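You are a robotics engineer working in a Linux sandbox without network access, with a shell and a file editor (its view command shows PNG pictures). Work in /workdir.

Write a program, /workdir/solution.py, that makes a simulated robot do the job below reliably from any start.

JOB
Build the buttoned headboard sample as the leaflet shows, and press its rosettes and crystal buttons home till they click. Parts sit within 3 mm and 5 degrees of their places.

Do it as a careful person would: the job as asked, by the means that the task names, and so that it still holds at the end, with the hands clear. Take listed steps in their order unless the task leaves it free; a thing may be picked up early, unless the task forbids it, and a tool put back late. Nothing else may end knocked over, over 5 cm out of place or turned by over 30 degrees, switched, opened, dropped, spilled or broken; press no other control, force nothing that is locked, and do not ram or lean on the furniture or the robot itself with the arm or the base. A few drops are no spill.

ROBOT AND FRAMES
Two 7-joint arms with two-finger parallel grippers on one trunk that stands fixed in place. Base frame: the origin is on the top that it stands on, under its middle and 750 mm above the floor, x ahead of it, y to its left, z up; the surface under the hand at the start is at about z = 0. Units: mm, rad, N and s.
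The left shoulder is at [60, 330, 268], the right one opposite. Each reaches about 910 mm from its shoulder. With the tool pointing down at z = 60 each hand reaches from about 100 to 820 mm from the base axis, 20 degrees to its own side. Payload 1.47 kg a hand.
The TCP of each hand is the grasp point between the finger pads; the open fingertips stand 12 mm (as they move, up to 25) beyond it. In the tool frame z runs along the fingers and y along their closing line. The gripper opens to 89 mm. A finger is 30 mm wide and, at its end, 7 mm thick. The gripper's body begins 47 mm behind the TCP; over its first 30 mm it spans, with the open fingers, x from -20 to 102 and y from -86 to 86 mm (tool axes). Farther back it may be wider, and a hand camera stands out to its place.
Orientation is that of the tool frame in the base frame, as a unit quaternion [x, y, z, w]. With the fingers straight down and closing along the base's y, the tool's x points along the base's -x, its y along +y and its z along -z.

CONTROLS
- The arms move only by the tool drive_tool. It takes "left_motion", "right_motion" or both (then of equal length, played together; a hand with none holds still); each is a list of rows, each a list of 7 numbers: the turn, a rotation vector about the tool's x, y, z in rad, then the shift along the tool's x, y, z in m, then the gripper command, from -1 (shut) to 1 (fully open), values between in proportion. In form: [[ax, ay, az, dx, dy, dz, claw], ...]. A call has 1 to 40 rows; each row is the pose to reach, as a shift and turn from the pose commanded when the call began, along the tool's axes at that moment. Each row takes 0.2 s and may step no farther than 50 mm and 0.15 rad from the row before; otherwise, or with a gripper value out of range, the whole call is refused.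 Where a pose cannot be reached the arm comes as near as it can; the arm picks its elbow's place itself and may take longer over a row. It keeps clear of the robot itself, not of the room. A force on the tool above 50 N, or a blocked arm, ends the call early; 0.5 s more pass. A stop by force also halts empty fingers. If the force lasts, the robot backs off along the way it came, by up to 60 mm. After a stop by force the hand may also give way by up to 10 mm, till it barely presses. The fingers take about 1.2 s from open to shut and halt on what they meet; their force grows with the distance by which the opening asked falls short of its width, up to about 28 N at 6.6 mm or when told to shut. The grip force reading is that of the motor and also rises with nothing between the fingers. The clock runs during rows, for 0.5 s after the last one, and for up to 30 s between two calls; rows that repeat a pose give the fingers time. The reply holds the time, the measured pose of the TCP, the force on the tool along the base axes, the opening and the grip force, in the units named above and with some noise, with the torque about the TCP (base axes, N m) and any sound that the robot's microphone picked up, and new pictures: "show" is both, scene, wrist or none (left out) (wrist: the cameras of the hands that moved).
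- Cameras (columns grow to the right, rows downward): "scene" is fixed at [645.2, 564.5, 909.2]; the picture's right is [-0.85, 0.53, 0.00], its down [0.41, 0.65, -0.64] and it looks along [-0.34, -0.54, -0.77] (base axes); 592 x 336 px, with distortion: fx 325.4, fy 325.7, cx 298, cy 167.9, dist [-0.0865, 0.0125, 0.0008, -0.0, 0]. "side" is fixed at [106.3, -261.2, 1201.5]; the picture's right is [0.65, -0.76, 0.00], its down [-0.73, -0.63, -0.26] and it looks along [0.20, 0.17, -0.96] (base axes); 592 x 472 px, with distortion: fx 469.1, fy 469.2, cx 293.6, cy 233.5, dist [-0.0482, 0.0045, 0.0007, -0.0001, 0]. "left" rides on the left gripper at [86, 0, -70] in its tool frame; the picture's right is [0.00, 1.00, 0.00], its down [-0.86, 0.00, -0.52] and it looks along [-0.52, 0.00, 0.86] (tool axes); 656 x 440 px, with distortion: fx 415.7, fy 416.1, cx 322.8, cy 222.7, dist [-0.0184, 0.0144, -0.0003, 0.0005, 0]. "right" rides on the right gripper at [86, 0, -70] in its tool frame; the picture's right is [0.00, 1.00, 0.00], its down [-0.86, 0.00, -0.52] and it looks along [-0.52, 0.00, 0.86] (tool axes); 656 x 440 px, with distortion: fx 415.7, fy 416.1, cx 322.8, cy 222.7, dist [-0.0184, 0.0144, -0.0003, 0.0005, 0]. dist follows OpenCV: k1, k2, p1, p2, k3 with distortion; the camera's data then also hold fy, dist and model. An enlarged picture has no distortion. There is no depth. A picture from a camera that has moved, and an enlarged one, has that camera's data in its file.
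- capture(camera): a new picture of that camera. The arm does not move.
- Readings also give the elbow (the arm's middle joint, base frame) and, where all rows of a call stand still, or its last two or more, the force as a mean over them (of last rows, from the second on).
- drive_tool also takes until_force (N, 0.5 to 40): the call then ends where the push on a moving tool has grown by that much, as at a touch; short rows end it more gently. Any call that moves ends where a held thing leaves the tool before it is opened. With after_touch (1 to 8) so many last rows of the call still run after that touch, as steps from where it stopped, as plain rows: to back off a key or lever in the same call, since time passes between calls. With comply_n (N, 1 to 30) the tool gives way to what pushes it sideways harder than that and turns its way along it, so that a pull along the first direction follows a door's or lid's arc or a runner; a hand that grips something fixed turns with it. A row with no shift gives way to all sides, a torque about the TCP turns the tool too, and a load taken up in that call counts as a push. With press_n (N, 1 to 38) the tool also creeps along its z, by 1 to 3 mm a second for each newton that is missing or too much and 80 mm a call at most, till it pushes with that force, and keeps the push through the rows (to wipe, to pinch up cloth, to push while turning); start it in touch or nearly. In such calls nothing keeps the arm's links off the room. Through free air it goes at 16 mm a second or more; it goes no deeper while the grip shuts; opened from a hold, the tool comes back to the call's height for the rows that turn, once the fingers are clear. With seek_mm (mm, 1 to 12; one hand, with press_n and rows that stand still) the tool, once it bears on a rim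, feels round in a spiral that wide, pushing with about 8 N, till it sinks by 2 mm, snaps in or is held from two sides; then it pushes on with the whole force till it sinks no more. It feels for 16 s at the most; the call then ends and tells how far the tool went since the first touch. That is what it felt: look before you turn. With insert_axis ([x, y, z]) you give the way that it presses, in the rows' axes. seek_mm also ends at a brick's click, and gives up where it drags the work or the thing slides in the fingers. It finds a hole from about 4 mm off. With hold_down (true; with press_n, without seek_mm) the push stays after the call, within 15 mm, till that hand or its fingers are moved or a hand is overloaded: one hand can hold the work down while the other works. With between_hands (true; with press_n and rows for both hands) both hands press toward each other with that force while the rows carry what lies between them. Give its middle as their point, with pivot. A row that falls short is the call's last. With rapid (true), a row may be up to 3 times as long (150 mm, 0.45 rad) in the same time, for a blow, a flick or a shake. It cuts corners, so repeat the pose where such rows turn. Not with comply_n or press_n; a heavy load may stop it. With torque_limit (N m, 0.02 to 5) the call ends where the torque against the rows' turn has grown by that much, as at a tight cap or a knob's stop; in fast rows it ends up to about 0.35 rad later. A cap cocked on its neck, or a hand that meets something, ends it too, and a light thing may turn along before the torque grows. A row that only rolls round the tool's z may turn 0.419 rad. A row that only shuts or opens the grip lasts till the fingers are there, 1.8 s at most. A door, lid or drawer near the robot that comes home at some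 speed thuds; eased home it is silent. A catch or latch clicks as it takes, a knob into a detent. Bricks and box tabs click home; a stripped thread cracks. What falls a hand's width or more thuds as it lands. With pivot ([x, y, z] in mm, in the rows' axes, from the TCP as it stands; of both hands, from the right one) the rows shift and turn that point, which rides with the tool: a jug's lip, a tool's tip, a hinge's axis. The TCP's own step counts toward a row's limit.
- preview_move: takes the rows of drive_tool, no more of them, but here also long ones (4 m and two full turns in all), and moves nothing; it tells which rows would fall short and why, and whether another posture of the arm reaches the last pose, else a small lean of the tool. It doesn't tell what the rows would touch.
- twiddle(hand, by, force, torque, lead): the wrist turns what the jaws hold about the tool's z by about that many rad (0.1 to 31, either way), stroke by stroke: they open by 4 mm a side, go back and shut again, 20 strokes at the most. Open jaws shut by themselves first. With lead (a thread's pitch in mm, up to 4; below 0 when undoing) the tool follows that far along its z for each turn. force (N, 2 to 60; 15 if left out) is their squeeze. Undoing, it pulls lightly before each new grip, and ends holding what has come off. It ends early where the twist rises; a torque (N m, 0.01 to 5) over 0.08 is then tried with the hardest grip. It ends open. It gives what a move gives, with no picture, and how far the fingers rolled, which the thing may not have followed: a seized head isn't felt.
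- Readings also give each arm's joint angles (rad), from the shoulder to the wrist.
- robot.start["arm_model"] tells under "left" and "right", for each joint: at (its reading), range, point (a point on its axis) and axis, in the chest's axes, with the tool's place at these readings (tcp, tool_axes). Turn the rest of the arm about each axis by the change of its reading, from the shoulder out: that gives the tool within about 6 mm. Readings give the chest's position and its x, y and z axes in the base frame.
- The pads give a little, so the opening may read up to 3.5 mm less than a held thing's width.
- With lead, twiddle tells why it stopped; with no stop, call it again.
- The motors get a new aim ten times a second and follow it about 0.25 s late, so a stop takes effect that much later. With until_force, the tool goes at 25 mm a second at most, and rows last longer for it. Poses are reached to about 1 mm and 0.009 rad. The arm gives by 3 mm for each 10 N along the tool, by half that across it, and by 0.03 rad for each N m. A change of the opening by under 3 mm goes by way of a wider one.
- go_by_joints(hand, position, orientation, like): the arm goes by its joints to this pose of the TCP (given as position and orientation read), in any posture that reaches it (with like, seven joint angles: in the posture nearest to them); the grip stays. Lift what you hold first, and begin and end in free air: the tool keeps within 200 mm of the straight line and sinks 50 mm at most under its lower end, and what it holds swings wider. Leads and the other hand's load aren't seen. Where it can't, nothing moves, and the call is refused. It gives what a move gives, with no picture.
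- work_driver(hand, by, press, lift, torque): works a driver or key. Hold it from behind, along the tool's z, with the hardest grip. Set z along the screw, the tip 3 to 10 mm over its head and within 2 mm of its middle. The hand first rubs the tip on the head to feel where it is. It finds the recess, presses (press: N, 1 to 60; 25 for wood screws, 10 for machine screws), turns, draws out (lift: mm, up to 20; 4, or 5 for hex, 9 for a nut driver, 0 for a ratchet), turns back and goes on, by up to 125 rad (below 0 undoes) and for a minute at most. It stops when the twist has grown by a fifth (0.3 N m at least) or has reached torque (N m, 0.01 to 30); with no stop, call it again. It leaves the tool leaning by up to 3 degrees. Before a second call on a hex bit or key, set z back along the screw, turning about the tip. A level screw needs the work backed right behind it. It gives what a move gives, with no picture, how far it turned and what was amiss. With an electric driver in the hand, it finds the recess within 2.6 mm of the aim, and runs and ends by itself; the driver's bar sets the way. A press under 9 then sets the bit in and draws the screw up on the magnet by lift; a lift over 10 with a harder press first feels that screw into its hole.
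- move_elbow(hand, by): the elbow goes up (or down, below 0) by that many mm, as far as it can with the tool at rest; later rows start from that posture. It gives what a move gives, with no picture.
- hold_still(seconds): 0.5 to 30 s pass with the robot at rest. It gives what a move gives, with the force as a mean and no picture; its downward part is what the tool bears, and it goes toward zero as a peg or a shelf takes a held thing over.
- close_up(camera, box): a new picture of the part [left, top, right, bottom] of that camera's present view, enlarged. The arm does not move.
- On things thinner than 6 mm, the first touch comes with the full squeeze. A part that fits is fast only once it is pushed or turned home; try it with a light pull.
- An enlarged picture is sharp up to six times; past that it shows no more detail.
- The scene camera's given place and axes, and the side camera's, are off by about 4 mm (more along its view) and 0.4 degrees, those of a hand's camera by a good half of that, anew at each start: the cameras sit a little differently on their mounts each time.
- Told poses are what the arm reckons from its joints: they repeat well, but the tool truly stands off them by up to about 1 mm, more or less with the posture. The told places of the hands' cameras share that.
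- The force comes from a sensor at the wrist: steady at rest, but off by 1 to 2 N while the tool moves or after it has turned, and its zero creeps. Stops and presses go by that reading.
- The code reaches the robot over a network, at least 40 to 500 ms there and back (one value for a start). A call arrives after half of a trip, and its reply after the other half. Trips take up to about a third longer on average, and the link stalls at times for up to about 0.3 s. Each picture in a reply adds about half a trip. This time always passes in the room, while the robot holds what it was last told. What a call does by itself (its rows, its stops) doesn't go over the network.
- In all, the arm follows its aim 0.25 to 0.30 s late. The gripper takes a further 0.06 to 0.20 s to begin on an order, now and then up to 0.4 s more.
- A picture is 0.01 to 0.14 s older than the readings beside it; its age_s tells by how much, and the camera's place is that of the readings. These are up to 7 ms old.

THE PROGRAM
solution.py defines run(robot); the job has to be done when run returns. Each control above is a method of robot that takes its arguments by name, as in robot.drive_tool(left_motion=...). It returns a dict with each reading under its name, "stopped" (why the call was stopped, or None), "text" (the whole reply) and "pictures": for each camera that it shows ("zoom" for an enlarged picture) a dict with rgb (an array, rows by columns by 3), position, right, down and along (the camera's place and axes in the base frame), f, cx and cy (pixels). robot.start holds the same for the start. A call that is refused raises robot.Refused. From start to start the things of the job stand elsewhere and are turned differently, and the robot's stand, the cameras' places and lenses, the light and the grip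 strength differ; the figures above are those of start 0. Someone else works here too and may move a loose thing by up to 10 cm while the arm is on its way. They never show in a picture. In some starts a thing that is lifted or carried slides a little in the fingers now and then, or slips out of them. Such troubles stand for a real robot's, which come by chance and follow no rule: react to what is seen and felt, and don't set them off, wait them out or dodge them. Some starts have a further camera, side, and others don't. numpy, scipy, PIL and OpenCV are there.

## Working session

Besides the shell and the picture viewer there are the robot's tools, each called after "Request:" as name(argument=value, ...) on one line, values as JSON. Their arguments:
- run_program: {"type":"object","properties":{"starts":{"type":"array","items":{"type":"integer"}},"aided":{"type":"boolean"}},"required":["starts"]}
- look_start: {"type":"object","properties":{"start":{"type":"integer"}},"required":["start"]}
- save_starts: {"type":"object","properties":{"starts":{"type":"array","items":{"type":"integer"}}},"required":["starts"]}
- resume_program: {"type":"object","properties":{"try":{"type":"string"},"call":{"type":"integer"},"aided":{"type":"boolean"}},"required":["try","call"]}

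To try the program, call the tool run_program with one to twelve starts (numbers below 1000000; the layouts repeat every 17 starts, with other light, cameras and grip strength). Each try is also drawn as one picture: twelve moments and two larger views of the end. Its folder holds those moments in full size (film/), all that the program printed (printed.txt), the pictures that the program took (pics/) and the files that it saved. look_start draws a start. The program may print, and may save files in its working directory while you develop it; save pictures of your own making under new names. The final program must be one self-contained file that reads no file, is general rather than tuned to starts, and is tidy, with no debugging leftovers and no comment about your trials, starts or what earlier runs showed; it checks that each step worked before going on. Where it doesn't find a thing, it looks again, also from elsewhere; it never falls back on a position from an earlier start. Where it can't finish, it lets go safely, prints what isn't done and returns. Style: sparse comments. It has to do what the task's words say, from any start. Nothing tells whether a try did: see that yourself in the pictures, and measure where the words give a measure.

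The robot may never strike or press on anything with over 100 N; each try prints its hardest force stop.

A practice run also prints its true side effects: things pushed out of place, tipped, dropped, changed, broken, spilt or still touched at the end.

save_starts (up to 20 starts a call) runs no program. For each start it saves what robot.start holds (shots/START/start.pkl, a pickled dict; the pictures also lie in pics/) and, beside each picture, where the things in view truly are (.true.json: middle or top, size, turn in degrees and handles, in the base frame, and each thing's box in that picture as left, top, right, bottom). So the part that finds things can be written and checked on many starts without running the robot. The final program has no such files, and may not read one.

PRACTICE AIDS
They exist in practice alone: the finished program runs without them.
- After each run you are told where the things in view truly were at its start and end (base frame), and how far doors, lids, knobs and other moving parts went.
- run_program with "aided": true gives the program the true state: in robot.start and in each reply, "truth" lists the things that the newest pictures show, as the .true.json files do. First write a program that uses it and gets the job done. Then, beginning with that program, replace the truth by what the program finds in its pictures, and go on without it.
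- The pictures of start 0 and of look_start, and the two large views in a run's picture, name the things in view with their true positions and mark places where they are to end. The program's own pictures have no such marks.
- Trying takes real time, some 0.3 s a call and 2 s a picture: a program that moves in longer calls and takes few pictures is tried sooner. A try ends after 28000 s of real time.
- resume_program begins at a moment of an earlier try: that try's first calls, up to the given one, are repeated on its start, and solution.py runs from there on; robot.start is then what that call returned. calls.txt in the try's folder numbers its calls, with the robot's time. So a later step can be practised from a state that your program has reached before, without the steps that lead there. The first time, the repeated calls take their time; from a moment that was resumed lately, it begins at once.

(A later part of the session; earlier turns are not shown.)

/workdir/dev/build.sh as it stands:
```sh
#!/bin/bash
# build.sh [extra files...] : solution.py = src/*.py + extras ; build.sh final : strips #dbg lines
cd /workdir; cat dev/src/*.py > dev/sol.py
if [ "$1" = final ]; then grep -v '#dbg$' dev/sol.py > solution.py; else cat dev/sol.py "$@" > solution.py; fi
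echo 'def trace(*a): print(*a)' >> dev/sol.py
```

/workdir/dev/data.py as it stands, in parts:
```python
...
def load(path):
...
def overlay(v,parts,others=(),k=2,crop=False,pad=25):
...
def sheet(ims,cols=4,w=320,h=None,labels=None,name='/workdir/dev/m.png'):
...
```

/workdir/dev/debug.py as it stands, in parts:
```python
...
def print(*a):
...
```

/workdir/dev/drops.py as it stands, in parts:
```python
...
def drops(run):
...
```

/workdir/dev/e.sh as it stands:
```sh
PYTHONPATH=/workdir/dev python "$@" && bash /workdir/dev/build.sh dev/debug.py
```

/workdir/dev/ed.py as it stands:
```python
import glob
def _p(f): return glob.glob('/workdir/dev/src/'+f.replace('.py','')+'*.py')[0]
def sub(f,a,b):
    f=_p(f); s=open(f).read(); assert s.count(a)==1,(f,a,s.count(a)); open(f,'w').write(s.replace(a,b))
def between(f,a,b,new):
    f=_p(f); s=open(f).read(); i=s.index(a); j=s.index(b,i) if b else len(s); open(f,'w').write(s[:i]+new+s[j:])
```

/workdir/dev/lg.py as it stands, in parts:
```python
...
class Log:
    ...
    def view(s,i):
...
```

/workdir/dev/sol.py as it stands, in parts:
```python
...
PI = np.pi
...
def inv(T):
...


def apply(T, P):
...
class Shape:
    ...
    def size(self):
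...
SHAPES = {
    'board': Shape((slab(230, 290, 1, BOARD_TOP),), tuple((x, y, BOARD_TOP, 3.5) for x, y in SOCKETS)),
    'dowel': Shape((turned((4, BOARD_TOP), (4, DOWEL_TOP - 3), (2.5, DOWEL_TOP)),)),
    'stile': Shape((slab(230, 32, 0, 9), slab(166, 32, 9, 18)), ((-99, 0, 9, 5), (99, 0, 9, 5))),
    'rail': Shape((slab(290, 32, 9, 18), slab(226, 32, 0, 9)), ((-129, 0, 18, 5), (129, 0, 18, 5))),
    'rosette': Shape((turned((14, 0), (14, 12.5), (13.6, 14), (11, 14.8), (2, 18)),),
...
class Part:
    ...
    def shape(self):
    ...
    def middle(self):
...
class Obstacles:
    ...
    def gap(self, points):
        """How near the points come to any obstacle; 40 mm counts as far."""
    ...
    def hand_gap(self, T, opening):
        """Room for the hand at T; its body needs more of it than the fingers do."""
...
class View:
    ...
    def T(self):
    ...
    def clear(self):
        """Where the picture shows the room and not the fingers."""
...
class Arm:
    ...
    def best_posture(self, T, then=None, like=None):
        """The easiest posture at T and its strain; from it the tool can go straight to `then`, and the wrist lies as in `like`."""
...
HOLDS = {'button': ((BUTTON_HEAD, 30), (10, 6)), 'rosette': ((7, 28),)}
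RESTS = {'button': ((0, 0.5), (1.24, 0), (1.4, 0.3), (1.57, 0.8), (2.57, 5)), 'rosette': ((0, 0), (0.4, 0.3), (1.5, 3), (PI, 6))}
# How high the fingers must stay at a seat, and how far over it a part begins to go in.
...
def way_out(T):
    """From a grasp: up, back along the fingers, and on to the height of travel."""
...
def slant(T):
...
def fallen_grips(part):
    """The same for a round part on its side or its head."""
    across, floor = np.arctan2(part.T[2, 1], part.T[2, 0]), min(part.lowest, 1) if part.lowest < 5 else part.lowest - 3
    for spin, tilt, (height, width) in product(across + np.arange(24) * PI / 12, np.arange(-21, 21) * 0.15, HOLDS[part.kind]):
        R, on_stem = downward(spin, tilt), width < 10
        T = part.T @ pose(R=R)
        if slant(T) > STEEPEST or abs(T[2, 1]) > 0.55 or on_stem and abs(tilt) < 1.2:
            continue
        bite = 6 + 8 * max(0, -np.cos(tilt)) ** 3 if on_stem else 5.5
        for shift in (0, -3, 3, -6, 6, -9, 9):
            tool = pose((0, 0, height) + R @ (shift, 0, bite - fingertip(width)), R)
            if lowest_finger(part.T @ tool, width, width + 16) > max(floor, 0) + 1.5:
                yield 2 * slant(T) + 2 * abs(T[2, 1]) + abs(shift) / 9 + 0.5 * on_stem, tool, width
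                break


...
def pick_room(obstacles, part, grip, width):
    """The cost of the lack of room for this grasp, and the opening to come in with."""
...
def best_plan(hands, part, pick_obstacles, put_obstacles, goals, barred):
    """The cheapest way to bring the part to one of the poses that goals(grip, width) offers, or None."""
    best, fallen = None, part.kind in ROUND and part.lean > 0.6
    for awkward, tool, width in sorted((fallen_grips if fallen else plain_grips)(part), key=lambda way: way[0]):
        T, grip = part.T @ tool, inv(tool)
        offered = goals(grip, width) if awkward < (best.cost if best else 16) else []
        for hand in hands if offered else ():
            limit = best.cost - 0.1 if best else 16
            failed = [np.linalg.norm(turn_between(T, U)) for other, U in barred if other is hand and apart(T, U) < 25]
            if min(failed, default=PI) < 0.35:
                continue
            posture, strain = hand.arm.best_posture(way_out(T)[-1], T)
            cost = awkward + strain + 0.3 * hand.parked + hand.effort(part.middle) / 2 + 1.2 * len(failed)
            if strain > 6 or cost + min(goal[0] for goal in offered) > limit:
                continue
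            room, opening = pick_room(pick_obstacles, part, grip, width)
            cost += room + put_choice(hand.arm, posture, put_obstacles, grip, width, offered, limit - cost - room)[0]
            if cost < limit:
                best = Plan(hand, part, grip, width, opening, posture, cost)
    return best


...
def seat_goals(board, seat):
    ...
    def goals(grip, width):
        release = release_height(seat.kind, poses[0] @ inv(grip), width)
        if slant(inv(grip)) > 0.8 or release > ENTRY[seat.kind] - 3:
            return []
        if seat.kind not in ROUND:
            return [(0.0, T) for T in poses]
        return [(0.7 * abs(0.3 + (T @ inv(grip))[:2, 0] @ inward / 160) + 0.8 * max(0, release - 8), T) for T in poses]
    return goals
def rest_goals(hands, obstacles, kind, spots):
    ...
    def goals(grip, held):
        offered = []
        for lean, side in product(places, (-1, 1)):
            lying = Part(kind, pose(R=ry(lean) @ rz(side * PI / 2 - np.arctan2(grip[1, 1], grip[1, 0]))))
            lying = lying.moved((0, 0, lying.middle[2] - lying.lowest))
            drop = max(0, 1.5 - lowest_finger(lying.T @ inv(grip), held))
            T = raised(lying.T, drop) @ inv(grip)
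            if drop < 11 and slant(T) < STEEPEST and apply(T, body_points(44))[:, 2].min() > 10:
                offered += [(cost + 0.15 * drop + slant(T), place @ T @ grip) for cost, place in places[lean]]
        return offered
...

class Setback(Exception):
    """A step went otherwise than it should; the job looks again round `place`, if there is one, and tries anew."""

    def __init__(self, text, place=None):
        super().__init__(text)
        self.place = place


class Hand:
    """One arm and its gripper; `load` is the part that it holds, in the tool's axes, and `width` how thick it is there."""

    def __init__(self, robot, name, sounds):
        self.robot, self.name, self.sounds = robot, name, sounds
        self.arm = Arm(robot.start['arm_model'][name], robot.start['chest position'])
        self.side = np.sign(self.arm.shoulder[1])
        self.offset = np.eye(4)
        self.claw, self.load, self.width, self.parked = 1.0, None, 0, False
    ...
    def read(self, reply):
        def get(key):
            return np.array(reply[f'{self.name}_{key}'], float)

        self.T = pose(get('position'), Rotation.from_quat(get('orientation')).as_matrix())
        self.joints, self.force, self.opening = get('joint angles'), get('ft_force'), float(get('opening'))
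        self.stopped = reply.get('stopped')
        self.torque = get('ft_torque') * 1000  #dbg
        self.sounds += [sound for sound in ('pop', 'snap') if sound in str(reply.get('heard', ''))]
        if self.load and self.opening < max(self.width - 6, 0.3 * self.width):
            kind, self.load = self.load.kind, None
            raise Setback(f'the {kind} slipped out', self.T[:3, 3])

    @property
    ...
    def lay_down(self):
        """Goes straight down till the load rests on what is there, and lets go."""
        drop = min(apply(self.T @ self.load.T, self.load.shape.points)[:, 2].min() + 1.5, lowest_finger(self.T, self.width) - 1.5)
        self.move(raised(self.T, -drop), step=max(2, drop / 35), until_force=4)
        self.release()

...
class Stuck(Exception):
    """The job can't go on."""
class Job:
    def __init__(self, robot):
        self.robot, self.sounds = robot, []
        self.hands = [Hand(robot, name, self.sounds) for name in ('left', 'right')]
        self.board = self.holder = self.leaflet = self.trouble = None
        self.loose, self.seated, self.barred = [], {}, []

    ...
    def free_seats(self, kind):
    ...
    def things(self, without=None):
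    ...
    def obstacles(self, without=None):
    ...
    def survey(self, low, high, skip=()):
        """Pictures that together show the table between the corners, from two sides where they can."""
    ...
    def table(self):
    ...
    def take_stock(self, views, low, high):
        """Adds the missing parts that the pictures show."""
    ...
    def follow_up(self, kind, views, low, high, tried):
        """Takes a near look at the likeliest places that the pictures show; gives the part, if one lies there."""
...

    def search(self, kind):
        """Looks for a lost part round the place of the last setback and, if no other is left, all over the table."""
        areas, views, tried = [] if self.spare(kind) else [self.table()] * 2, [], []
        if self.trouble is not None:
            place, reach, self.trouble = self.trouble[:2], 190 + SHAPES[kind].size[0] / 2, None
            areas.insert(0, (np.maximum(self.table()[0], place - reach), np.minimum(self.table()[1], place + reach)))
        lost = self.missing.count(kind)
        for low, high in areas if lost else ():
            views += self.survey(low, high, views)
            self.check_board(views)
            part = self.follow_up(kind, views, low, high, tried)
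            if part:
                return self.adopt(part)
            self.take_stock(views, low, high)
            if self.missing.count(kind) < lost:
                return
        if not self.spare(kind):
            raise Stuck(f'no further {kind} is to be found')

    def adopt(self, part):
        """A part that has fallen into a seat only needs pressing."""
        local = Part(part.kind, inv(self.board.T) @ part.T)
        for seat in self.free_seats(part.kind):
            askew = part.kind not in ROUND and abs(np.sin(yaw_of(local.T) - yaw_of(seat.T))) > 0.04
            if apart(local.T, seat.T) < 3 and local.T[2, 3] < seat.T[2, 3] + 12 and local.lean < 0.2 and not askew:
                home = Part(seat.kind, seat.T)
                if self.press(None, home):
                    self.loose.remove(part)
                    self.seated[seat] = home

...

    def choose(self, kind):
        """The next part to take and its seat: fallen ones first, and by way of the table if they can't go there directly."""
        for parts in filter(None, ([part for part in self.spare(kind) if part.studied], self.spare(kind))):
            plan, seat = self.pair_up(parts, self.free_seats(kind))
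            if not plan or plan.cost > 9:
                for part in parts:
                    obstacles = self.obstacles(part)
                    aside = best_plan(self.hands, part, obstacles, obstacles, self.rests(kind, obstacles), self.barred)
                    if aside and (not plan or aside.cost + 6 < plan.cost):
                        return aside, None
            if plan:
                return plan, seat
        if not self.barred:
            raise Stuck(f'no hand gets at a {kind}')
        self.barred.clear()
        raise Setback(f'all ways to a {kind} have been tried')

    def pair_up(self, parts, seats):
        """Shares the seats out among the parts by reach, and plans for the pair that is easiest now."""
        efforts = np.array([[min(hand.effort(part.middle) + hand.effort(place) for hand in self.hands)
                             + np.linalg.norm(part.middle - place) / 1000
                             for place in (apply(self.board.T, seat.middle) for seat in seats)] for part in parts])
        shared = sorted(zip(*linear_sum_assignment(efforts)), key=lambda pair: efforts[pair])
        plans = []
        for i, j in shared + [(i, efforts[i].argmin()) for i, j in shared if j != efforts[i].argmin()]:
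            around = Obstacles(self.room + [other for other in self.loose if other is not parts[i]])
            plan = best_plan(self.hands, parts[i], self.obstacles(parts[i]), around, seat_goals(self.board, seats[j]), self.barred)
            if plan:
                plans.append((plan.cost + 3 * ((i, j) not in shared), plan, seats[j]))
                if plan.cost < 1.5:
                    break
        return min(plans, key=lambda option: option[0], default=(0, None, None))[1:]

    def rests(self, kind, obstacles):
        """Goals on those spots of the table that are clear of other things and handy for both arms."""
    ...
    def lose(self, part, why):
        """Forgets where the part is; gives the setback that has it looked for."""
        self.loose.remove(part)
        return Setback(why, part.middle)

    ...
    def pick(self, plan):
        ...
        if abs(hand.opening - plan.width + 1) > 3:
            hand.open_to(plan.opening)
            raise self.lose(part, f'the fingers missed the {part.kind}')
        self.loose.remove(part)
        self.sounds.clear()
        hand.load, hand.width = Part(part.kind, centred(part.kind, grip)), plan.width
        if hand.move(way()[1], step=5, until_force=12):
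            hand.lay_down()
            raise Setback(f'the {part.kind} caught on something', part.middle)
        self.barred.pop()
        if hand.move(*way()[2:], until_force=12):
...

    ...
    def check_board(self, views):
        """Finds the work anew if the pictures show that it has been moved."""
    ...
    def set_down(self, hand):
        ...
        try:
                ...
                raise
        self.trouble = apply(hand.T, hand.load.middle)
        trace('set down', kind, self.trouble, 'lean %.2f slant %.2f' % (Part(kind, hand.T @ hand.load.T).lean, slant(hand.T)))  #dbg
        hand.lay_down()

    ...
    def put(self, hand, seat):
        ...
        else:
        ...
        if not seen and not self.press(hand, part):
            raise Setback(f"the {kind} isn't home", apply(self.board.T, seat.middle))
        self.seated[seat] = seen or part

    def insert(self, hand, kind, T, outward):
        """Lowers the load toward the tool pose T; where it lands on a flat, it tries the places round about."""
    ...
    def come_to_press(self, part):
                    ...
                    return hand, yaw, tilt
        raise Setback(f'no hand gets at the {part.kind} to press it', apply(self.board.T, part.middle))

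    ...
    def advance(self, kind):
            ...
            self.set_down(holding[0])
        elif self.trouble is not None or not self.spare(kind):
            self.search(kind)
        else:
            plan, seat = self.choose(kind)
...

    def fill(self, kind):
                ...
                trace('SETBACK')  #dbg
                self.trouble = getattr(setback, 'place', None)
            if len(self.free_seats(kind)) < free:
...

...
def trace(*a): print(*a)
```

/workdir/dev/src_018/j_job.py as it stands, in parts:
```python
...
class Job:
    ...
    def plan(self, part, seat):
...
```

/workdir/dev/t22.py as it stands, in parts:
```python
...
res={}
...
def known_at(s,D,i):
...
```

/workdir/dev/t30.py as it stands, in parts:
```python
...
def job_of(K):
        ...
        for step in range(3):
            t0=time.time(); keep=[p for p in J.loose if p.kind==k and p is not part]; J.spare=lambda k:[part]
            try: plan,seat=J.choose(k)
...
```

```bash
cd /workdir/dev; cat > /tmp/e1.py <<'E'
from ed import *
sub('h_', "RESTS = {'button': ((0, 0.5), (1.24, 0), (1.4, 0.3), (1.57, 0.8), (2.57, 5)), 'rosette': ((0, 0), (0.4, 0.3), (1.5, 3), (PI, 6))}",
"""RESTS = {'button': ((0, 0.5), (1.24, 0), (1.4, 0.3), (1.57, 1.5), (2.57, 6)),
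         'rosette': ((0, 0), (0.4, 0.3), (1.35, 2.5), (1.55, 2), (PI, 9))}""")
sub('h_', "yield 2 * slant(T) + 2", "yield 1.7 * slant(T) ** 2 + 2")
sub('h_', "0.15 * drop + slant(T), place", "0.15 * drop + 1.5 * slant(T) ** 2, place")
sub('h_', "0.8 * max(0, release - 8)", "1.2 * max(0, release - 8)")
sub('j_', "plan.cost > 9:", "plan.cost > 7:")
sub('j_', "aside.cost + 6 < plan.cost", "aside.cost + 5 < plan.cost")
E
bash e.sh /tmp/e1.py; cat > t31.py <<'E'
from t30 import *
for s,i in [('7',5),('6',1),('0',3)]:
    L,D=drops(f'018_start{s}'); k=D[i][0]; J=job_of(known_at(s,D,i)); part=Part(k,res[s,i],studied=True); O=J.obstacles()
    print(s,i,part.middle,part.lowest,[(p.kind,p.middle.round(),round(Obstacles([p]).gap(apply(part.T,part.shape.points)),1)) for p in J.things() if Obstacles([p]).gap(part.middle[None])<39.9], J.leaflet.T[:3,3])
    goals=J.rests(k,O); G=sorted(fallen_grips(part),key=lambda w:w[0]); n=0
    for a,tool,w in G:
        grip=inv(tool); off=goals(grip,w); T=part.T@tool
        if off and n<400:
            r=pick_room(O,part,grip,w); st=[round(float(h.arm.best_posture(way_out(T)[-1],T)[1]),1) for h in J.hands]; n+=1
            if n<6 or np.isfinite(r[0]) and n%10==0: print('  %.1f w%d slant %.0f'%(a,w,np.degrees(slant(T))),'goal %.1f'%min(o[0] for o in off),r,st,'gap %.1f'%O.hand_gap(T,w+6))
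    print(len(G),n)
E
python t31.py | cut -c1-250
```

```text
7 5 [333.5 772.5  13.5] -1.1775085376605094 [('teal pad', array([243., 722.,  12.]), np.float64(6.0))] [614.2 275.6   0. ]
  0.0 w28 slant 1 goal 2.1 (inf, 34) [0.0, inf] gap -7.7
  0.0 w28 slant 1 goal 2.1 (inf, 34) [0.0, inf] gap -7.7
  0.0 w28 slant 8 goal 2.1 (inf, 34) [0.0, inf] gap -9.0
  0.0 w28 slant 8 goal 2.1 (inf, 34) [0.0, inf] gap -9.0
  0.0 w28 slant 10 goal 2.1 (inf, 34) [0.0, inf] gap -7.3
36 36
6 1 [607.3  78.7   9.7] 0.19709202112719737 [('leaflet', array([708., -19., 134.]), np.float64(8.1)), ('board', array([469.,   6.,   8.]), np.float64(1.9)), ('stile', array([480., 136.,  27.]), np.float64(19.7)), ('rail', array([568.,  -2.,  27.]), n
  0.0 w30 slant 1 goal 6.9 (inf, 36) [0.0, 0.0] gap -6.5
  0.0 w30 slant 2 goal 6.9 (inf, 36) [0.0, 0.0] gap -6.8
  0.0 w30 slant 1 goal 6.9 (inf, 36) [0.0, 0.0] gap -6.7
  0.0 w30 slant 1 goal 6.9 (inf, 36) [0.1, 0.0] gap -6.4
  0.0 w30 slant 2 goal 6.9 (inf, 36) [0.0, 0.0] gap -6.9
522 400
0 3 [617.1 517.    9.4] 0.4209955637345075 [] [621.4 -92.8   0. ]
  0.0 w28 slant 0 goal 9.3 (0.0, 44) [0.0, inf] gap 37.0
  0.0 w28 slant 1 goal 9.3 (0.0, 44) [0.0, inf] gap 37.0
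  0.0 w28 slant 0 goal 9.3 (0.0, 44) [0.0, inf] gap 37.0
  0.0 w28 slant 0 goal 9.3 (0.0, 44) [0.0, inf] gap 37.0
  0.0 w28 slant 1 goal 9.3 (0.0, 44) [0.0, inf] gap 37.0
  0.0 w28 slant 1 goal 9.3 (0.0, 44) [0.7, inf] gap 37.0
  0.0 w28 slant 0 goal 9.3 (0.0, 44) [0.0, inf] gap 37.0
  0.0 w28 slant 8 goal 9.3 (0.0, 44) [0.1, inf] gap 37.0
  0.0 w28 slant 8 goal 9.3 (0.0, 44) [0.2, inf] gap 37.0
  0.0 w28 slant 8 goal 9.3 (0.0, 44) [0.0, inf] gap 37.0
  0.0 w28 slant 8 goal 9.3 (0.0, 44) [0.0, inf] gap 37.0
  0.0 w28 slant 8 goal 9.3 (0.0, 44) [0.0, inf] gap 37.0
  0.5 w28 slant 17 goal 9.4 (0.0, 44) [0.0, inf] gap 37.0
  0.5 w28 slant 17 goal 9.4 (0.0, 44) [0.0, inf] gap 37.0
  0.5 w28 slant 17 goal 9.4 (0.0, 44) [0.0, inf] gap 37.0
  0.5 w28 slant 17 goal 9.4 (0.0, 44) [0.0, inf] gap 37.0
  0.5 w28 slant 17 goal 9.4 (0.0, 44) [0.0, inf] gap 37.0
  1.0 w28 slant 25 goal 5.7 (0.0, 44) [0.9, inf] gap 33.0
  1.0 w28 slant 25 goal 9.6 (0.0, 44) [0.0, inf] gap 35.5
  1.0 w28 slant 25 goal 9.6 (0.0, 44) [0.1, inf] gap 35.5
  1.6 w28 slant 34 goal 9.8 (0.0, 44) [0.0, inf] gap 33.0
  1.6 w28 slant 34 goal 9.8 (0.0, 44) [0.5, inf] gap 32.9
  1.6 w28 slant 34 goal 5.5 (0.0, 44) [0.0, inf] gap 16.0
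  1.6 w28 slant 34 goal 9.8 (0.0, 44) [inf, inf] gap 32.7
  1.9 w28 slant 42 goal 10.1 (0.0, 44) [1.0, inf] gap 28.2
  1.9 w28 slant 42 goal 10.1 (0.0, 44) [0.0, inf] gap 28.0
  2.4 w28 slant 51 goal 10.5 (0.0, 44) [0.4, inf] gap 22.8
  2.4 w28 slant 51 goal 10.5 (0.0, 44) [inf, inf] gap 22.8
  2.8 w28 slant 60 goal 3.5 (0.0, 44) [0.0, inf] gap 17.2
  3.4 w28 slant 68 goal 2.9 (0.0, 44) [0.9, inf] gap 11.0
408 400
```

```bash
cd /workdir/dev; cat > t31.py <<'E'
from t30 import *
for s,i in [('6',1)]:
    L,D=drops(f'018_start{s}'); k=D[i][0]; J=job_of(known_at(s,D,i)); part=Part(k,res[s,i],studied=True); O=J.obstacles()
    print([(p.kind,p.middle.round().tolist(),round(float(Obstacles([p]).gap(apply(part.T,part.shape.points))),1)) for p in J.things() if Obstacles([p]).gap(apply(part.T,part.shape.points))<39.9])
    goals=J.rests(k,O); G=sorted(fallen_grips(part),key=lambda w:w[0]); n=0
    for a,tool,w in G:
        grip=inv(tool); off=goals(grip,w); T=part.T@tool
        if w==6 and n<12:
            n+=1; print('  %.1f w%d slant %.0f'%(a,w,np.degrees(slant(T))),len(off),pick_room(O,part,grip,w),'gap %.1f'%O.hand_gap(T,w+6))
    ims=[overlay(L.view(j),[part],J.things(),k=1,crop=False) for j in D[i][5]]; sheet(ims,2,656,440)
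E
python t31.py | cut -c1-450
```

```text
[('leaflet', [708.0, -19.0, 134.0], 8.1), ('board', [469.0, 6.0, 8.0], 1.9), ('dowel', [578.0, 127.0, 14.0], 37.4), ('stile', [480.0, 136.0, 27.0], 19.7), ('rail', [568.0, -2.0, 27.0], 5.4), ('rosette', [578.0, 127.0, 45.0], 35.8), ('pink pad', [477.0, 91.0, 30.0], 34.8)]
  0.5 w6 slant 1 60 (inf, 12) gap -3.4
  0.5 w6 slant 2 60 (inf, 12) gap -3.7
  0.5 w6 slant 1 60 (inf, 12) gap -3.3
  0.5 w6 slant 1 60 (inf, 12) gap -2.7
  0.5 w6 slant 2 60 (inf, 12) gap -2.7
  0.5 w6 slant 2 60 (inf, 12) gap -3.6
  0.5 w6 slant 7 60 (inf, 12) gap -3.9
  0.5 w6 slant 7 60 (inf, 12) gap -1.1
  0.5 w6 slant 1 60 (inf, 12) gap -3.2
  0.5 w6 slant 1 60 (inf, 12) gap -1.7
  0.5 w6 slant 2 60 (inf, 12) gap -1.9
  0.5 w6 slant 2 60 (inf, 12) gap -4.0
```

View /workdir/dev/m.png

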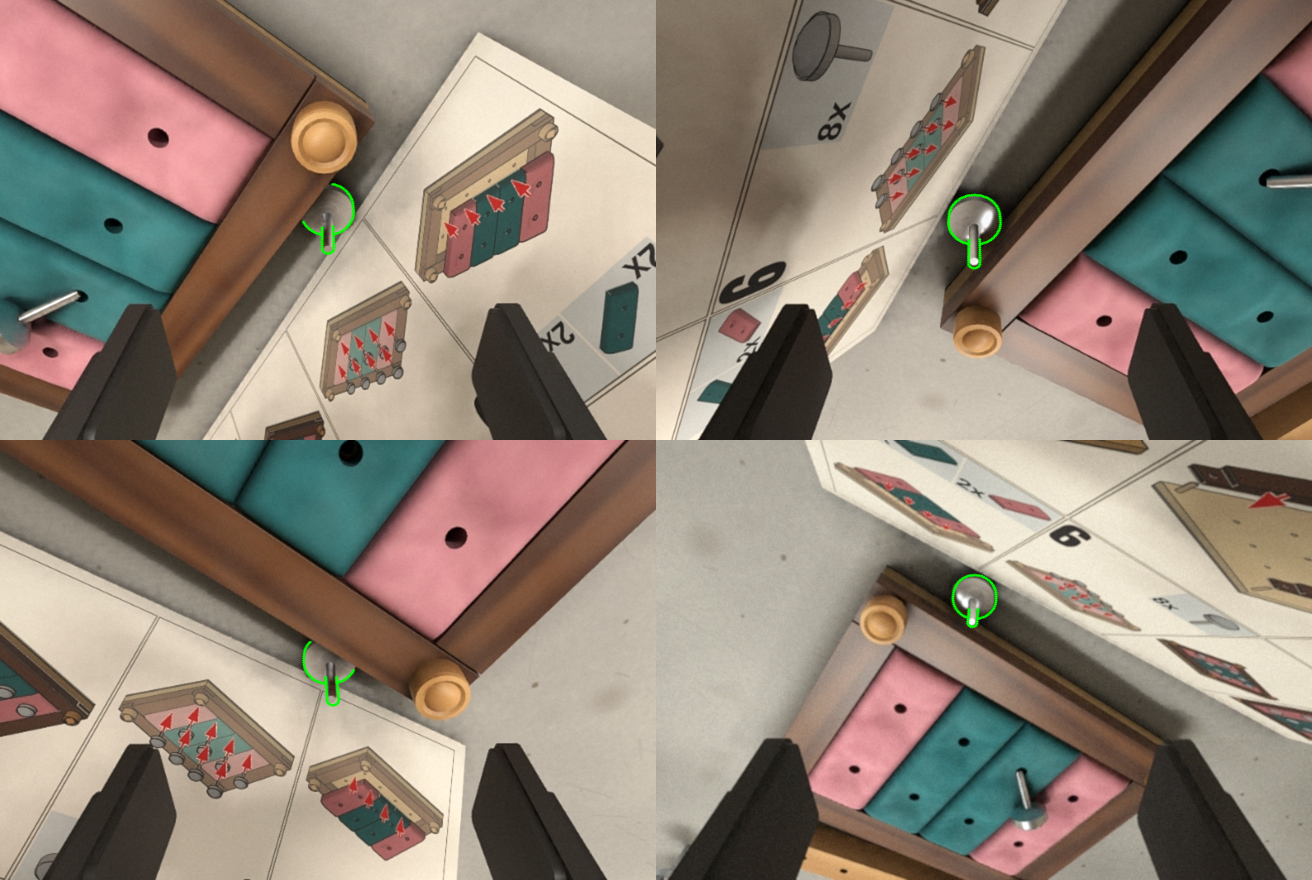

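```bash
cd /workdir/dev; cat > /tmp/e1.py <<'E'
from ed import *
sub('h_', "6 + 8 * max(0, -np.cos(tilt)) ** 3 if", "6 + 6 * np.cos(tilt) ** 3 if")
between('i_', 'class Setback', 'class Hand', '''class Setback(Exception):
    """A step went otherwise than it should; `lost` is a part that has to be looked for, where it last was."""

    def __init__(self, text, lost=None):
        super().__init__(text)
        self.lost = lost


''')
sub('i_', '''            kind, self.load = self.load.kind, None
            raise Setback(f'the {kind} slipped out', self.T[:3, 3])
''', '''            lost, self.load = self.held, None
            raise Setback(f'the {lost.kind} slipped out', lost)

    @property
    def held(self):
        return Part(self.load.kind, self.T @ self.load.T)
''')
sub('i_', "min(apply(self.T @ self.load.T, self.load.shape.points)[:, 2].min() + 1.5,", "min(self.held.lowest + 1.5,")
sub('j_', "self.leaflet = self.trouble = None", "self.leaflet = self.lost = None")
between('j_', '    def search(self, kind)', '    def adopt', '''    def search(self, kind, near=None):
        """Looks for a part round the place where it was lost and, if no other is left, all over the table."""
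        areas, views, tried = [] if self.spare(kind) else [self.table()] * 2, [], []
        if near is not None:
            reach, (low, high) = 190 + SHAPES[kind].size[0] / 2, self.table()
            areas.insert(0, (np.maximum(low, near[:2] - reach), np.minimum(high, near[:2] + reach)))
        for low, high in areas:
            known = len(self.loose)
            views += self.survey(low, high, views)
            self.check_board(views)
            part = self.follow_up(kind, views, low, high, tried)
            if part:
                return self.adopt(part)
            self.take_stock(views, low, high)
            if any(part.kind == kind for part in self.loose[known:]):
                return
        if not self.spare(kind):
            raise Stuck(f'no further {kind} is to be found')

''')
between('j_', '    def choose(self, kind)', '    def pair_up', '''    def choose(self, kind):
        """The next part to take and its seat: fallen ones first, and by way of the table if they can't go there directly."""
        spare = self.spare(kind)
        fallen = [part for part in spare if part.studied]
        for parts in filter(None, (fallen, [part for part in spare if part not in fallen])):
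            plan, seat = self.pair_up(parts, self.free_seats(kind))
            aside = self.aside(parts) if not plan or plan.cost > 7 else None
            if aside and (not plan or aside.cost + 5 < plan.cost):
                return aside, None
            if plan:
                return plan, seat
        if self.barred:
            self.barred.clear()
            return self.choose(kind)
        near = Obstacles(spare)
        aside = self.aside([other for other in self.loose if other.kind != kind and near.gap(apply(other.T, other.shape.cloud)) < 25])
        if not aside:
            raise Stuck(f'no hand gets at a {kind}')
        return aside, None

    def aside(self, parts):
        """A plan to lay one of the parts on a free spot."""
        for part in parts:
            obstacles = self.obstacles(part)
            plan = best_plan(self.hands, part, obstacles, obstacles, self.rests(part.kind, obstacles), self.barred)
            if plan:
                return plan

''')
sub('j_', "return Setback(why, part.middle)", "return Setback(why, part)")
sub('j_', "caught on something', part.middle)", "caught on something', part)")
sub('j_', '''        self.trouble = apply(hand.T, hand.load.middle)
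        trace('set down', kind, self.trouble, 'lean %.2f slant %.2f' % (Part(kind, hand.T @ hand.load.T).lean, slant(hand.T)))  #dbg
''', '''        self.lost = hand.held
        trace('set down', kind, self.lost.middle, 'lean %.2f slant %.2f' % (self.lost.lean, slant(hand.T)))  #dbg
''')
sub('j_', '''isn't home", apply(self.board.T, seat.middle))''', '''isn't home", Part(kind, self.board.T @ local))''')
sub('j_', "to press it', apply(self.board.T, part.middle))", "to press it', Part(part.kind, self.board.T @ part.T))")
sub('j_', '''        elif self.trouble is not None or not self.spare(kind):
            self.search(kind)
''', '''        elif self.lost and self.lost.kind in self.missing:
            lost, self.lost = self.lost, None
            self.search(lost.kind, lost.middle)
        elif not self.spare(kind):
            self.search(kind)
''')
sub('j_', "self.trouble = getattr(setback, 'place', None)", "self.lost = getattr(setback, 'lost', None) or self.lost")
E
bash e.sh /tmp/e1.py; grep -n trouble sol.py; sed -i 's/; J.spare=lambda k:\[part\]/; J.spare=lambda k:[part]; J.barred=[]/' t30.py;  (python t30.py 0 9 > a.txt 2>&1 & python t30.py 7 6 > b.txt 2>&1; wait) ; cut -c1-200 a.txt b.txt | awk '/^[0-9]/{p=($0~/rosette|button/ && $NF>20)} p'
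```

```text
0 3 rosette [617.1 517.    9.4] lean 180
     rest left cost 6.1 w 28 open 44 slant 68 camup 0.93 beta 112 -> lean 89 slant 23 camup -0.39 drop 2.0 [346.3 348. ]
     rest left cost 2.2 w 28 open 44 slant 4 camup -0.07 beta 86 -> lean 89 slant 3 camup -0.05 drop -0.0 [346.3 348. ]
     rest left cost 2.1 w 28 open 44 slant 4 camup -0.07 beta 86 -> lean 89 slant 3 camup -0.05 drop -0.0 [346.3 348. ]
0 5 rosette [514.9 523.1 -11.4] lean 94
     STUCK 1s
0 7 button [587.7 396.4  10.8] lean 148
     rest left cost 2.9 w 30 open 46 slant 11 camup -0.19 beta 138 -> lean 80 slant 57 camup 0.84 drop 2.3 [541.4 372.6]
     SEAT left cost 2.5 w 30 open 46 slant 54 camup 0.81 beta 17 -> lean 0 slant 17 camup -0.30 drop 8.5 [516.3   2.3]
0 8 button [484.4 383.   11.1] lean 147
     rest left cost 2.7 w 30 open 46 slant 9 camup -0.16 beta 138 -> lean 80 slant 57 camup 0.84 drop 2.2 [492.6 397.3]
     SEAT left cost 2.4 w 30 open 46 slant 54 camup 0.81 beta 17 -> lean 0 slant 17 camup -0.30 drop 8.5 [516.3   2.3]
0 9 button [351.5 103.5  10.9] lean 147
     rest left cost 3.0 w 6 open 22 slant 36 camup -0.58 beta 112 -> lean 90 slant 22 camup 0.37 drop 0.0 [200.   52.6]
     rest left cost 0.1 w 30 open 46 slant 4 camup -0.07 beta 86 -> lean 71 slant 15 camup 0.26 drop -0.0 [200.   52.6]
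     SEAT left cost 2.5 w 30 open 46 slant 54 camup 0.81 beta 17 -> lean 0 slant 17 camup -0.30 drop 8.5 [440.3   1.7]
0 10 button [ 426.6 -471.3   10.7] lean 148
     rest right cost 2.4 w 30 open 46 slant 10 camup -0.17 beta 138 -> lean 80 slant 57 camup 0.84 drop 2.2 [200.   52.6]
     SEAT right cost 2.8 w 30 open 46 slant 54 camup 0.81 beta 17 -> lean 0 slant 17 camup -0.30 drop 8.5 [440.3   1.7]
0 11 button [ 555.1 -352.2   15.5] lean 70
     SEAT right cost 4.2 w 30 open 46 slant 62 camup 0.88 beta 9 -> lean 0 slant 9 camup -0.15 drop 6.0 [ 517.7 -167.2]
0 12 button [ 360.6 -390.9   15.4] lean 90
     rest right cost 0.8 w 6 open 22 slant 4 camup -0.06 beta 86 -> lean 80 slant 6 camup 0.10 drop 0.0 [200.   52.6]
     SEAT left cost 2.5 w 30 open 46 slant 54 camup 0.81 beta 17 -> lean 0 slant 17 camup -0.30 drop 8.5 [440.3   1.7]
9 1 rosette [499.3   7.   27.5] lean 161
     rest right cost 5.1 w 28 open 44 slant 6 camup -0.10 beta 155 -> lean 89 slant 66 camup 0.91 drop 3.8 [ 388.9 -308. ]
     rest right cost 2.0 w 28 open 44 slant 4 camup -0.07 beta 86 -> lean 89 slant 3 camup -0.05 drop -0.0 [ 388.9 -308. ]
     rest right cost 2.1 w 28 open 44 slant 4 camup -0.07 beta 86 -> lean 89 slant 3 camup -0.05 drop -0.0 [ 388.9 -308. ]
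9 3 rosette [525.7 -56.1  27.2] lean 180
     rest left cost 13.9 w 28 open 44 slant 42 camup 0.68 beta 138 -> lean 180 slant 42 camup 0.68 drop 1.0 [ 530.5 -234.2]
     rest right cost 6.0 w 28 open 44 slant 68 camup 0.93 beta 112 -> lean 89 slant 23 camup -0.39 drop 2.0 [ 388.9 -308. ]
     rest right cost 2.0 w 28 open 44 slant 4 camup 0.07 beta 86 -> lean 89 slant 3 camup 0.05 drop -0.0 [ 388.9 -308. ]
7 3 rosette [336.4 705.7  14.3] lean 117
     rest left cost 3.5 w 28 open 44 slant 15 camup 0.11 beta 112 -> lean 89 slant 23 camup -0.39 drop 0.0 [ 200.  -198.4]
     rest right cost 2.0 w 28 open 44 slant 30 camup -0.50 beta 60 -> lean 23 slant 37 camup 0.61 drop 3.4 [534.2 -50.7]
     SEAT left cost 0.1 w 28 open 44 slant 0 camup -0.00 beta 0 -> lean 0 slant 0 camup 0.00 drop 2.5 [350.5 153. ]
7 4 rosette [354.4 594.4   9.2] lean 180
     rest left cost 7.1 w 28 open 39 slant 60 camup 0.86 beta 120 -> lean 89 slant 32 camup -0.52 drop 4.9 [534.2 -50.7]
     rest left cost 2.1 w 28 open 44 slant 4 camup -0.07 beta 86 -> lean 89 slant 3 camup -0.05 drop 0.0 [534.2 -50.7]
     rest right cost 2.0 w 28 open 44 slant 30 camup -0.50 beta 60 -> lean 23 slant 37 camup 0.61 drop 3.4 [534.2 -50.7]
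7 5 rosette [333.5 772.5  13.5] lean 85
     rest left cost 0.5 w 56 open 72 slant 0 camup 0.00 beta 0 -> lean 0 slant 0 camup 0.00 drop 0.0 [ 200.  -198.4]
     SEAT left cost 1.4 w 56 open 72 slant 0 camup 0.00 beta 0 -> lean 0 slant 0 camup 0.00 drop -1.0 [350.5 153. ]
7 7 button [548.9 696.3  15.4] lean 71
     SEAT left cost 2.6 w 30 open 46 slant 63 camup 0.89 beta 9 -> lean 0 slant 9 camup -0.15 drop 6.0 [488.3 366.2]
7 8 button [475.5 650.5  10. ] lean 180
     rest left cost 4.8 w 6 open 22 slant 60 camup 0.86 beta 120 -> lean 90 slant 30 camup -0.51 drop 0.0 [200.   23.1]
     rest left cost 0.2 w 30 open 46 slant 4 camup -0.07 beta 86 -> lean 71 slant 15 camup 0.26 drop -0.0 [200.   23.1]
     SEAT left cost 2.5 w 30 open 46 slant 54 camup 0.81 beta 17 -> lean 0 slant 17 camup -0.30 drop 8.5 [411.7 197. ]
7 9 button [547.5 -87.2   8.8] lean 180
     rest right cost 4.1 w 6 open 22 slant 43 camup -0.68 beta 138 -> lean 90 slant 48 camup 0.74 drop 0.4 [200.  170.8]
     rest left cost 0.4 w 30 open 46 slant 21 camup 0.36 beta 69 -> lean 71 slant 2 camup 0.04 drop 0.0 [200.  97.]
     SEAT right cost 2.5 w 30 open 46 slant 54 camup 0.81 beta 17 -> lean 0 slant 17 camup -0.30 drop 8.5 [411.7 197. ]
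7 10 button [ 393.7 -284.6   10.1] lean 147
     rest right cost 2.3 w 30 open 46 slant 10 camup -0.17 beta 138 -> lean 80 slant 57 camup 0.84 drop 2.3 [200.  170.8]
     SEAT left cost 3.1 w 30 open 46 slant 54 camup 0.81 beta 17 -> lean 0 slant 17 camup -0.30 drop 8.5 [411.7 197. ]
7 11 button [158.7 -73.3   9.5] lean 180
     rest right cost 4.1 w 6 open 22 slant 42 camup -0.67 beta 138 -> lean 90 slant 48 camup 0.74 drop 0.4 [200.  170.8]
     rest left cost 0.4 w 30 open 46 slant 21 camup -0.36 beta 69 -> lean 71 slant 2 camup -0.04 drop 0.0 [200.  97.]
     SEAT left cost 2.6 w 30 open 46 slant 54 camup 0.81 beta 17 -> lean 0 slant 17 camup -0.30 drop 8.5 [411.7 197. ]
7 12 button [572.6 737.   15.5] lean 71
     rest left cost 1.8 w 30 open 46 slant 18 camup -0.18 beta 60 -> lean 71 slant 11 camup -0.19 drop 0.0 [200.  97.]
     SEAT left cost 2.6 w 30 open 46 slant 54 camup 0.81 beta 17 -> lean 0 slant 17 camup -0.30 drop 8.5 [411.7 197. ]
6 0 button [479.7 -49.6  53.7] lean 65
     rest right cost 0.4 w 30 open 46 slant 4 camup -0.06 beta 69 -> lean 71 slant 2 camup 0.04 drop 0.0 [316.8 240.3]
     SEAT left cost 2.6 w 30 open 46 slant 54 camup 0.81 beta 17 -> lean 0 slant 17 camup -0.30 drop 8.5 [438.1  94.1]
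6 1 button [607.3  78.7   9.7] lean 179
     rest left cost 7.1 w 6 open 22 slant 16 camup 0.28 beta 163 -> lean 147 slant 16 camup -0.28 drop -0.0 [316.8 240.3]
     rest left cost 2.5 w 30 open 46 slant 10 camup -0.17 beta 138 -> lean 80 slant 57 camup 0.84 drop 2.2 [316.8 240.3]
     SEAT left cost 2.6 w 30 open 46 slant 54 camup 0.81 beta 17 -> lean 0 slant 17 camup -0.30 drop 8.5 [438.1  94.1]
6 2 button [422.7 265.2  15.7] lean 69
     SEAT left cost 3.7 w 30 open 46 slant 52 camup 0.79 beta 17 -> lean 0 slant 17 camup -0.30 drop 8.5 [438.1  94.1]
6 3 button [508.8 -80.7  47.1] lean 178
     rest right cost 4.2 w 6 open 22 slant 41 camup -0.66 beta 138 -> lean 90 slant 48 camup 0.74 drop 0.4 [ 316.8 -276.6]
     rest right cost 0.2 w 30 open 46 slant 13 camup 0.22 beta 77 -> lean 71 slant 6 camup -0.11 drop 0.0 [316.8 240.3]
     SEAT left cost 2.6 w 30 open 46 slant 54 camup 0.81 beta 17 -> lean 0 slant 17 camup -0.30 drop 8.5 [438.1  94.1]
6 4 button [607.4  78.7   9.3] lean 179
     rest left cost 7.3 w 6 open 22 slant 15 camup 0.27 beta 163 -> lean 147 slant 16 camup -0.28 drop -0.0 [316.8 240.3]
     rest left cost 2.5 w 30 open 46 slant 10 camup -0.17 beta 138 -> lean 80 slant 57 camup 0.84 drop 2.3 [316.8 240.3]
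     SEAT left cost 2.7 w 30 open 46 slant 54 camup 0.81 beta 17 -> lean 0 slant 17 camup -0.30 drop 8.5 [438.1  94.1]
6 5 button [482.   60.4  50.3] lean 178
     rest left cost 4.0 w 6 open 22 slant 49 camup -0.75 beta 129 -> lean 90 slant 39 camup 0.63 drop 0.0 [316.8 240.3]
     rest left cost 0.3 w 30 open 46 slant 4 camup -0.07 beta 86 -> lean 71 slant 15 camup 0.26 drop -0.0 [316.8 240.3]
     SEAT left cost 2.6 w 30 open 46 slant 54 camup 0.81 beta 17 -> lean 0 slant 17 camup -0.30 drop 8.5 [438.1  94.1]
```

```bash
cd /workdir/dev; cat > /tmp/e1.py <<'E'
from ed import *
sub('h_', "(1.57, 1.5), (2.57, 6)),", "(1.57, 3), (2.57, 9)),")
sub('h_', "(1.35, 2.5), (1.55, 2), (PI, 9))}", "(1.35, 5.5), (1.55, 5), (PI, 14))}")
sub('h_', "(best.cost if best else 16)", "(best.cost if best else 24)")
sub('h_', "if best else 16\n", "if best else 24\n")
E
bash e.sh /tmp/e1.py;  (python t30.py 0 9 > a.txt 2>&1 & python t30.py 7 11 > b.txt 2>&1; wait) ; cut -c1-200 a.txt b.txt | awk '/^[0-9]/{p=($0~/rosette/ && $NF>20)} p'; grep -E '^ +[0-9]+s' a.txt b.txt
```

```text
0 3 rosette [617.1 517.    9.4] lean 180
     rest left cost 9.1 w 28 open 44 slant 68 camup 0.93 beta 112 -> lean 89 slant 23 camup -0.39 drop 2.0 [346.3 348. ]
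     rest left cost 3.9 w 28 open 44 slant 13 camup -0.22 beta 77 -> lean 23 slant 54 camup 0.81 drop 5.4 [419.5 348. ]
     SEAT left cost 0.0 w 28 open 44 slant 0 camup -0.00 beta 0 -> lean 0 slant 0 camup 0.00 drop 2.5 [378.9  45.4]
0 5 rosette [514.9 523.1 -11.4] lean 94
     STUCK 1s
9 1 rosette [499.3   7.   27.5] lean 161
     rest right cost 8.1 w 28 open 44 slant 6 camup -0.10 beta 155 -> lean 89 slant 66 camup 0.91 drop 3.8 [ 388.9 -308. ]
     rest right cost 2.4 w 28 open 44 slant 21 camup -0.36 beta 69 -> lean 23 slant 46 camup 0.72 drop 4.6 [ 388.9 -234.2]
     SEAT right cost 0.0 w 28 open 44 slant 0 camup -0.00 beta 0 -> lean 0 slant 0 camup 0.00 drop 2.5 [ 365.6 -135. ]
9 3 rosette [525.7 -56.1  27.2] lean 180
     rest left cost 18.9 w 28 open 44 slant 42 camup 0.68 beta 138 -> lean 180 slant 42 camup 0.68 drop 1.0 [ 530.5 -234.2]
     rest right cost 9.0 w 28 open 44 slant 68 camup 0.93 beta 112 -> lean 89 slant 23 camup -0.39 drop 2.0 [ 388.9 -308. ]
     rest right cost 2.4 w 28 open 44 slant 21 camup -0.36 beta 69 -> lean 23 slant 46 camup 0.72 drop 4.6 [ 388.9 -234.2]
7 3 rosette [336.4 705.7  14.3] lean 117
     rest left cost 6.5 w 28 open 44 slant 15 camup 0.11 beta 112 -> lean 89 slant 23 camup -0.39 drop 0.0 [ 200.  -198.4]
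     rest right cost 2.0 w 28 open 44 slant 30 camup -0.50 beta 60 -> lean 23 slant 37 camup 0.61 drop 3.4 [534.2 -50.7]
     SEAT left cost 0.1 w 28 open 44 slant 0 camup -0.00 beta 0 -> lean 0 slant 0 camup 0.00 drop 2.5 [350.5 153. ]
7 4 rosette [354.4 594.4   9.2] lean 180
     rest left cost 10.1 w 28 open 39 slant 60 camup 0.86 beta 120 -> lean 89 slant 32 camup -0.52 drop 4.9 [534.2 -50.7]
     rest right cost 2.2 w 28 open 44 slant 21 camup -0.36 beta 69 -> lean 23 slant 46 camup 0.72 drop 4.6 [534.2 -50.7]
     SEAT right cost 0.0 w 28 open 44 slant 0 camup -0.00 beta 0 -> lean 0 slant 0 camup 0.00 drop 2.5 [350.5 153. ]
7 5 rosette [333.5 772.5  13.5] lean 85
     rest left cost 0.5 w 56 open 72 slant 0 camup 0.00 beta 0 -> lean 0 slant 0 camup 0.00 drop 0.0 [ 200.  -198.4]
     SEAT left cost 1.4 w 56 open 72 slant 0 camup 0.00 beta 0 -> lean 0 slant 0 camup 0.00 drop -1.0 [350.5 153. ]
11 2 rosette [494.3 249.5  27.7] lean 160
     rest left cost 9.0 w 28 open 44 slant 14 camup -0.25 beta 146 -> lean 89 slant 57 camup 0.84 drop 3.4 [ 433.9 -110.3]
     rest left cost 2.0 w 28 open 44 slant 30 camup -0.50 beta 60 -> lean 23 slant 37 camup 0.61 drop 3.4 [504.1 -36.4]
     SEAT left cost 0.1 w 28 open 44 slant 0 camup -0.00 beta 0 -> lean 0 slant 0 camup 0.00 drop 2.5 [540.5  65.1]
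```

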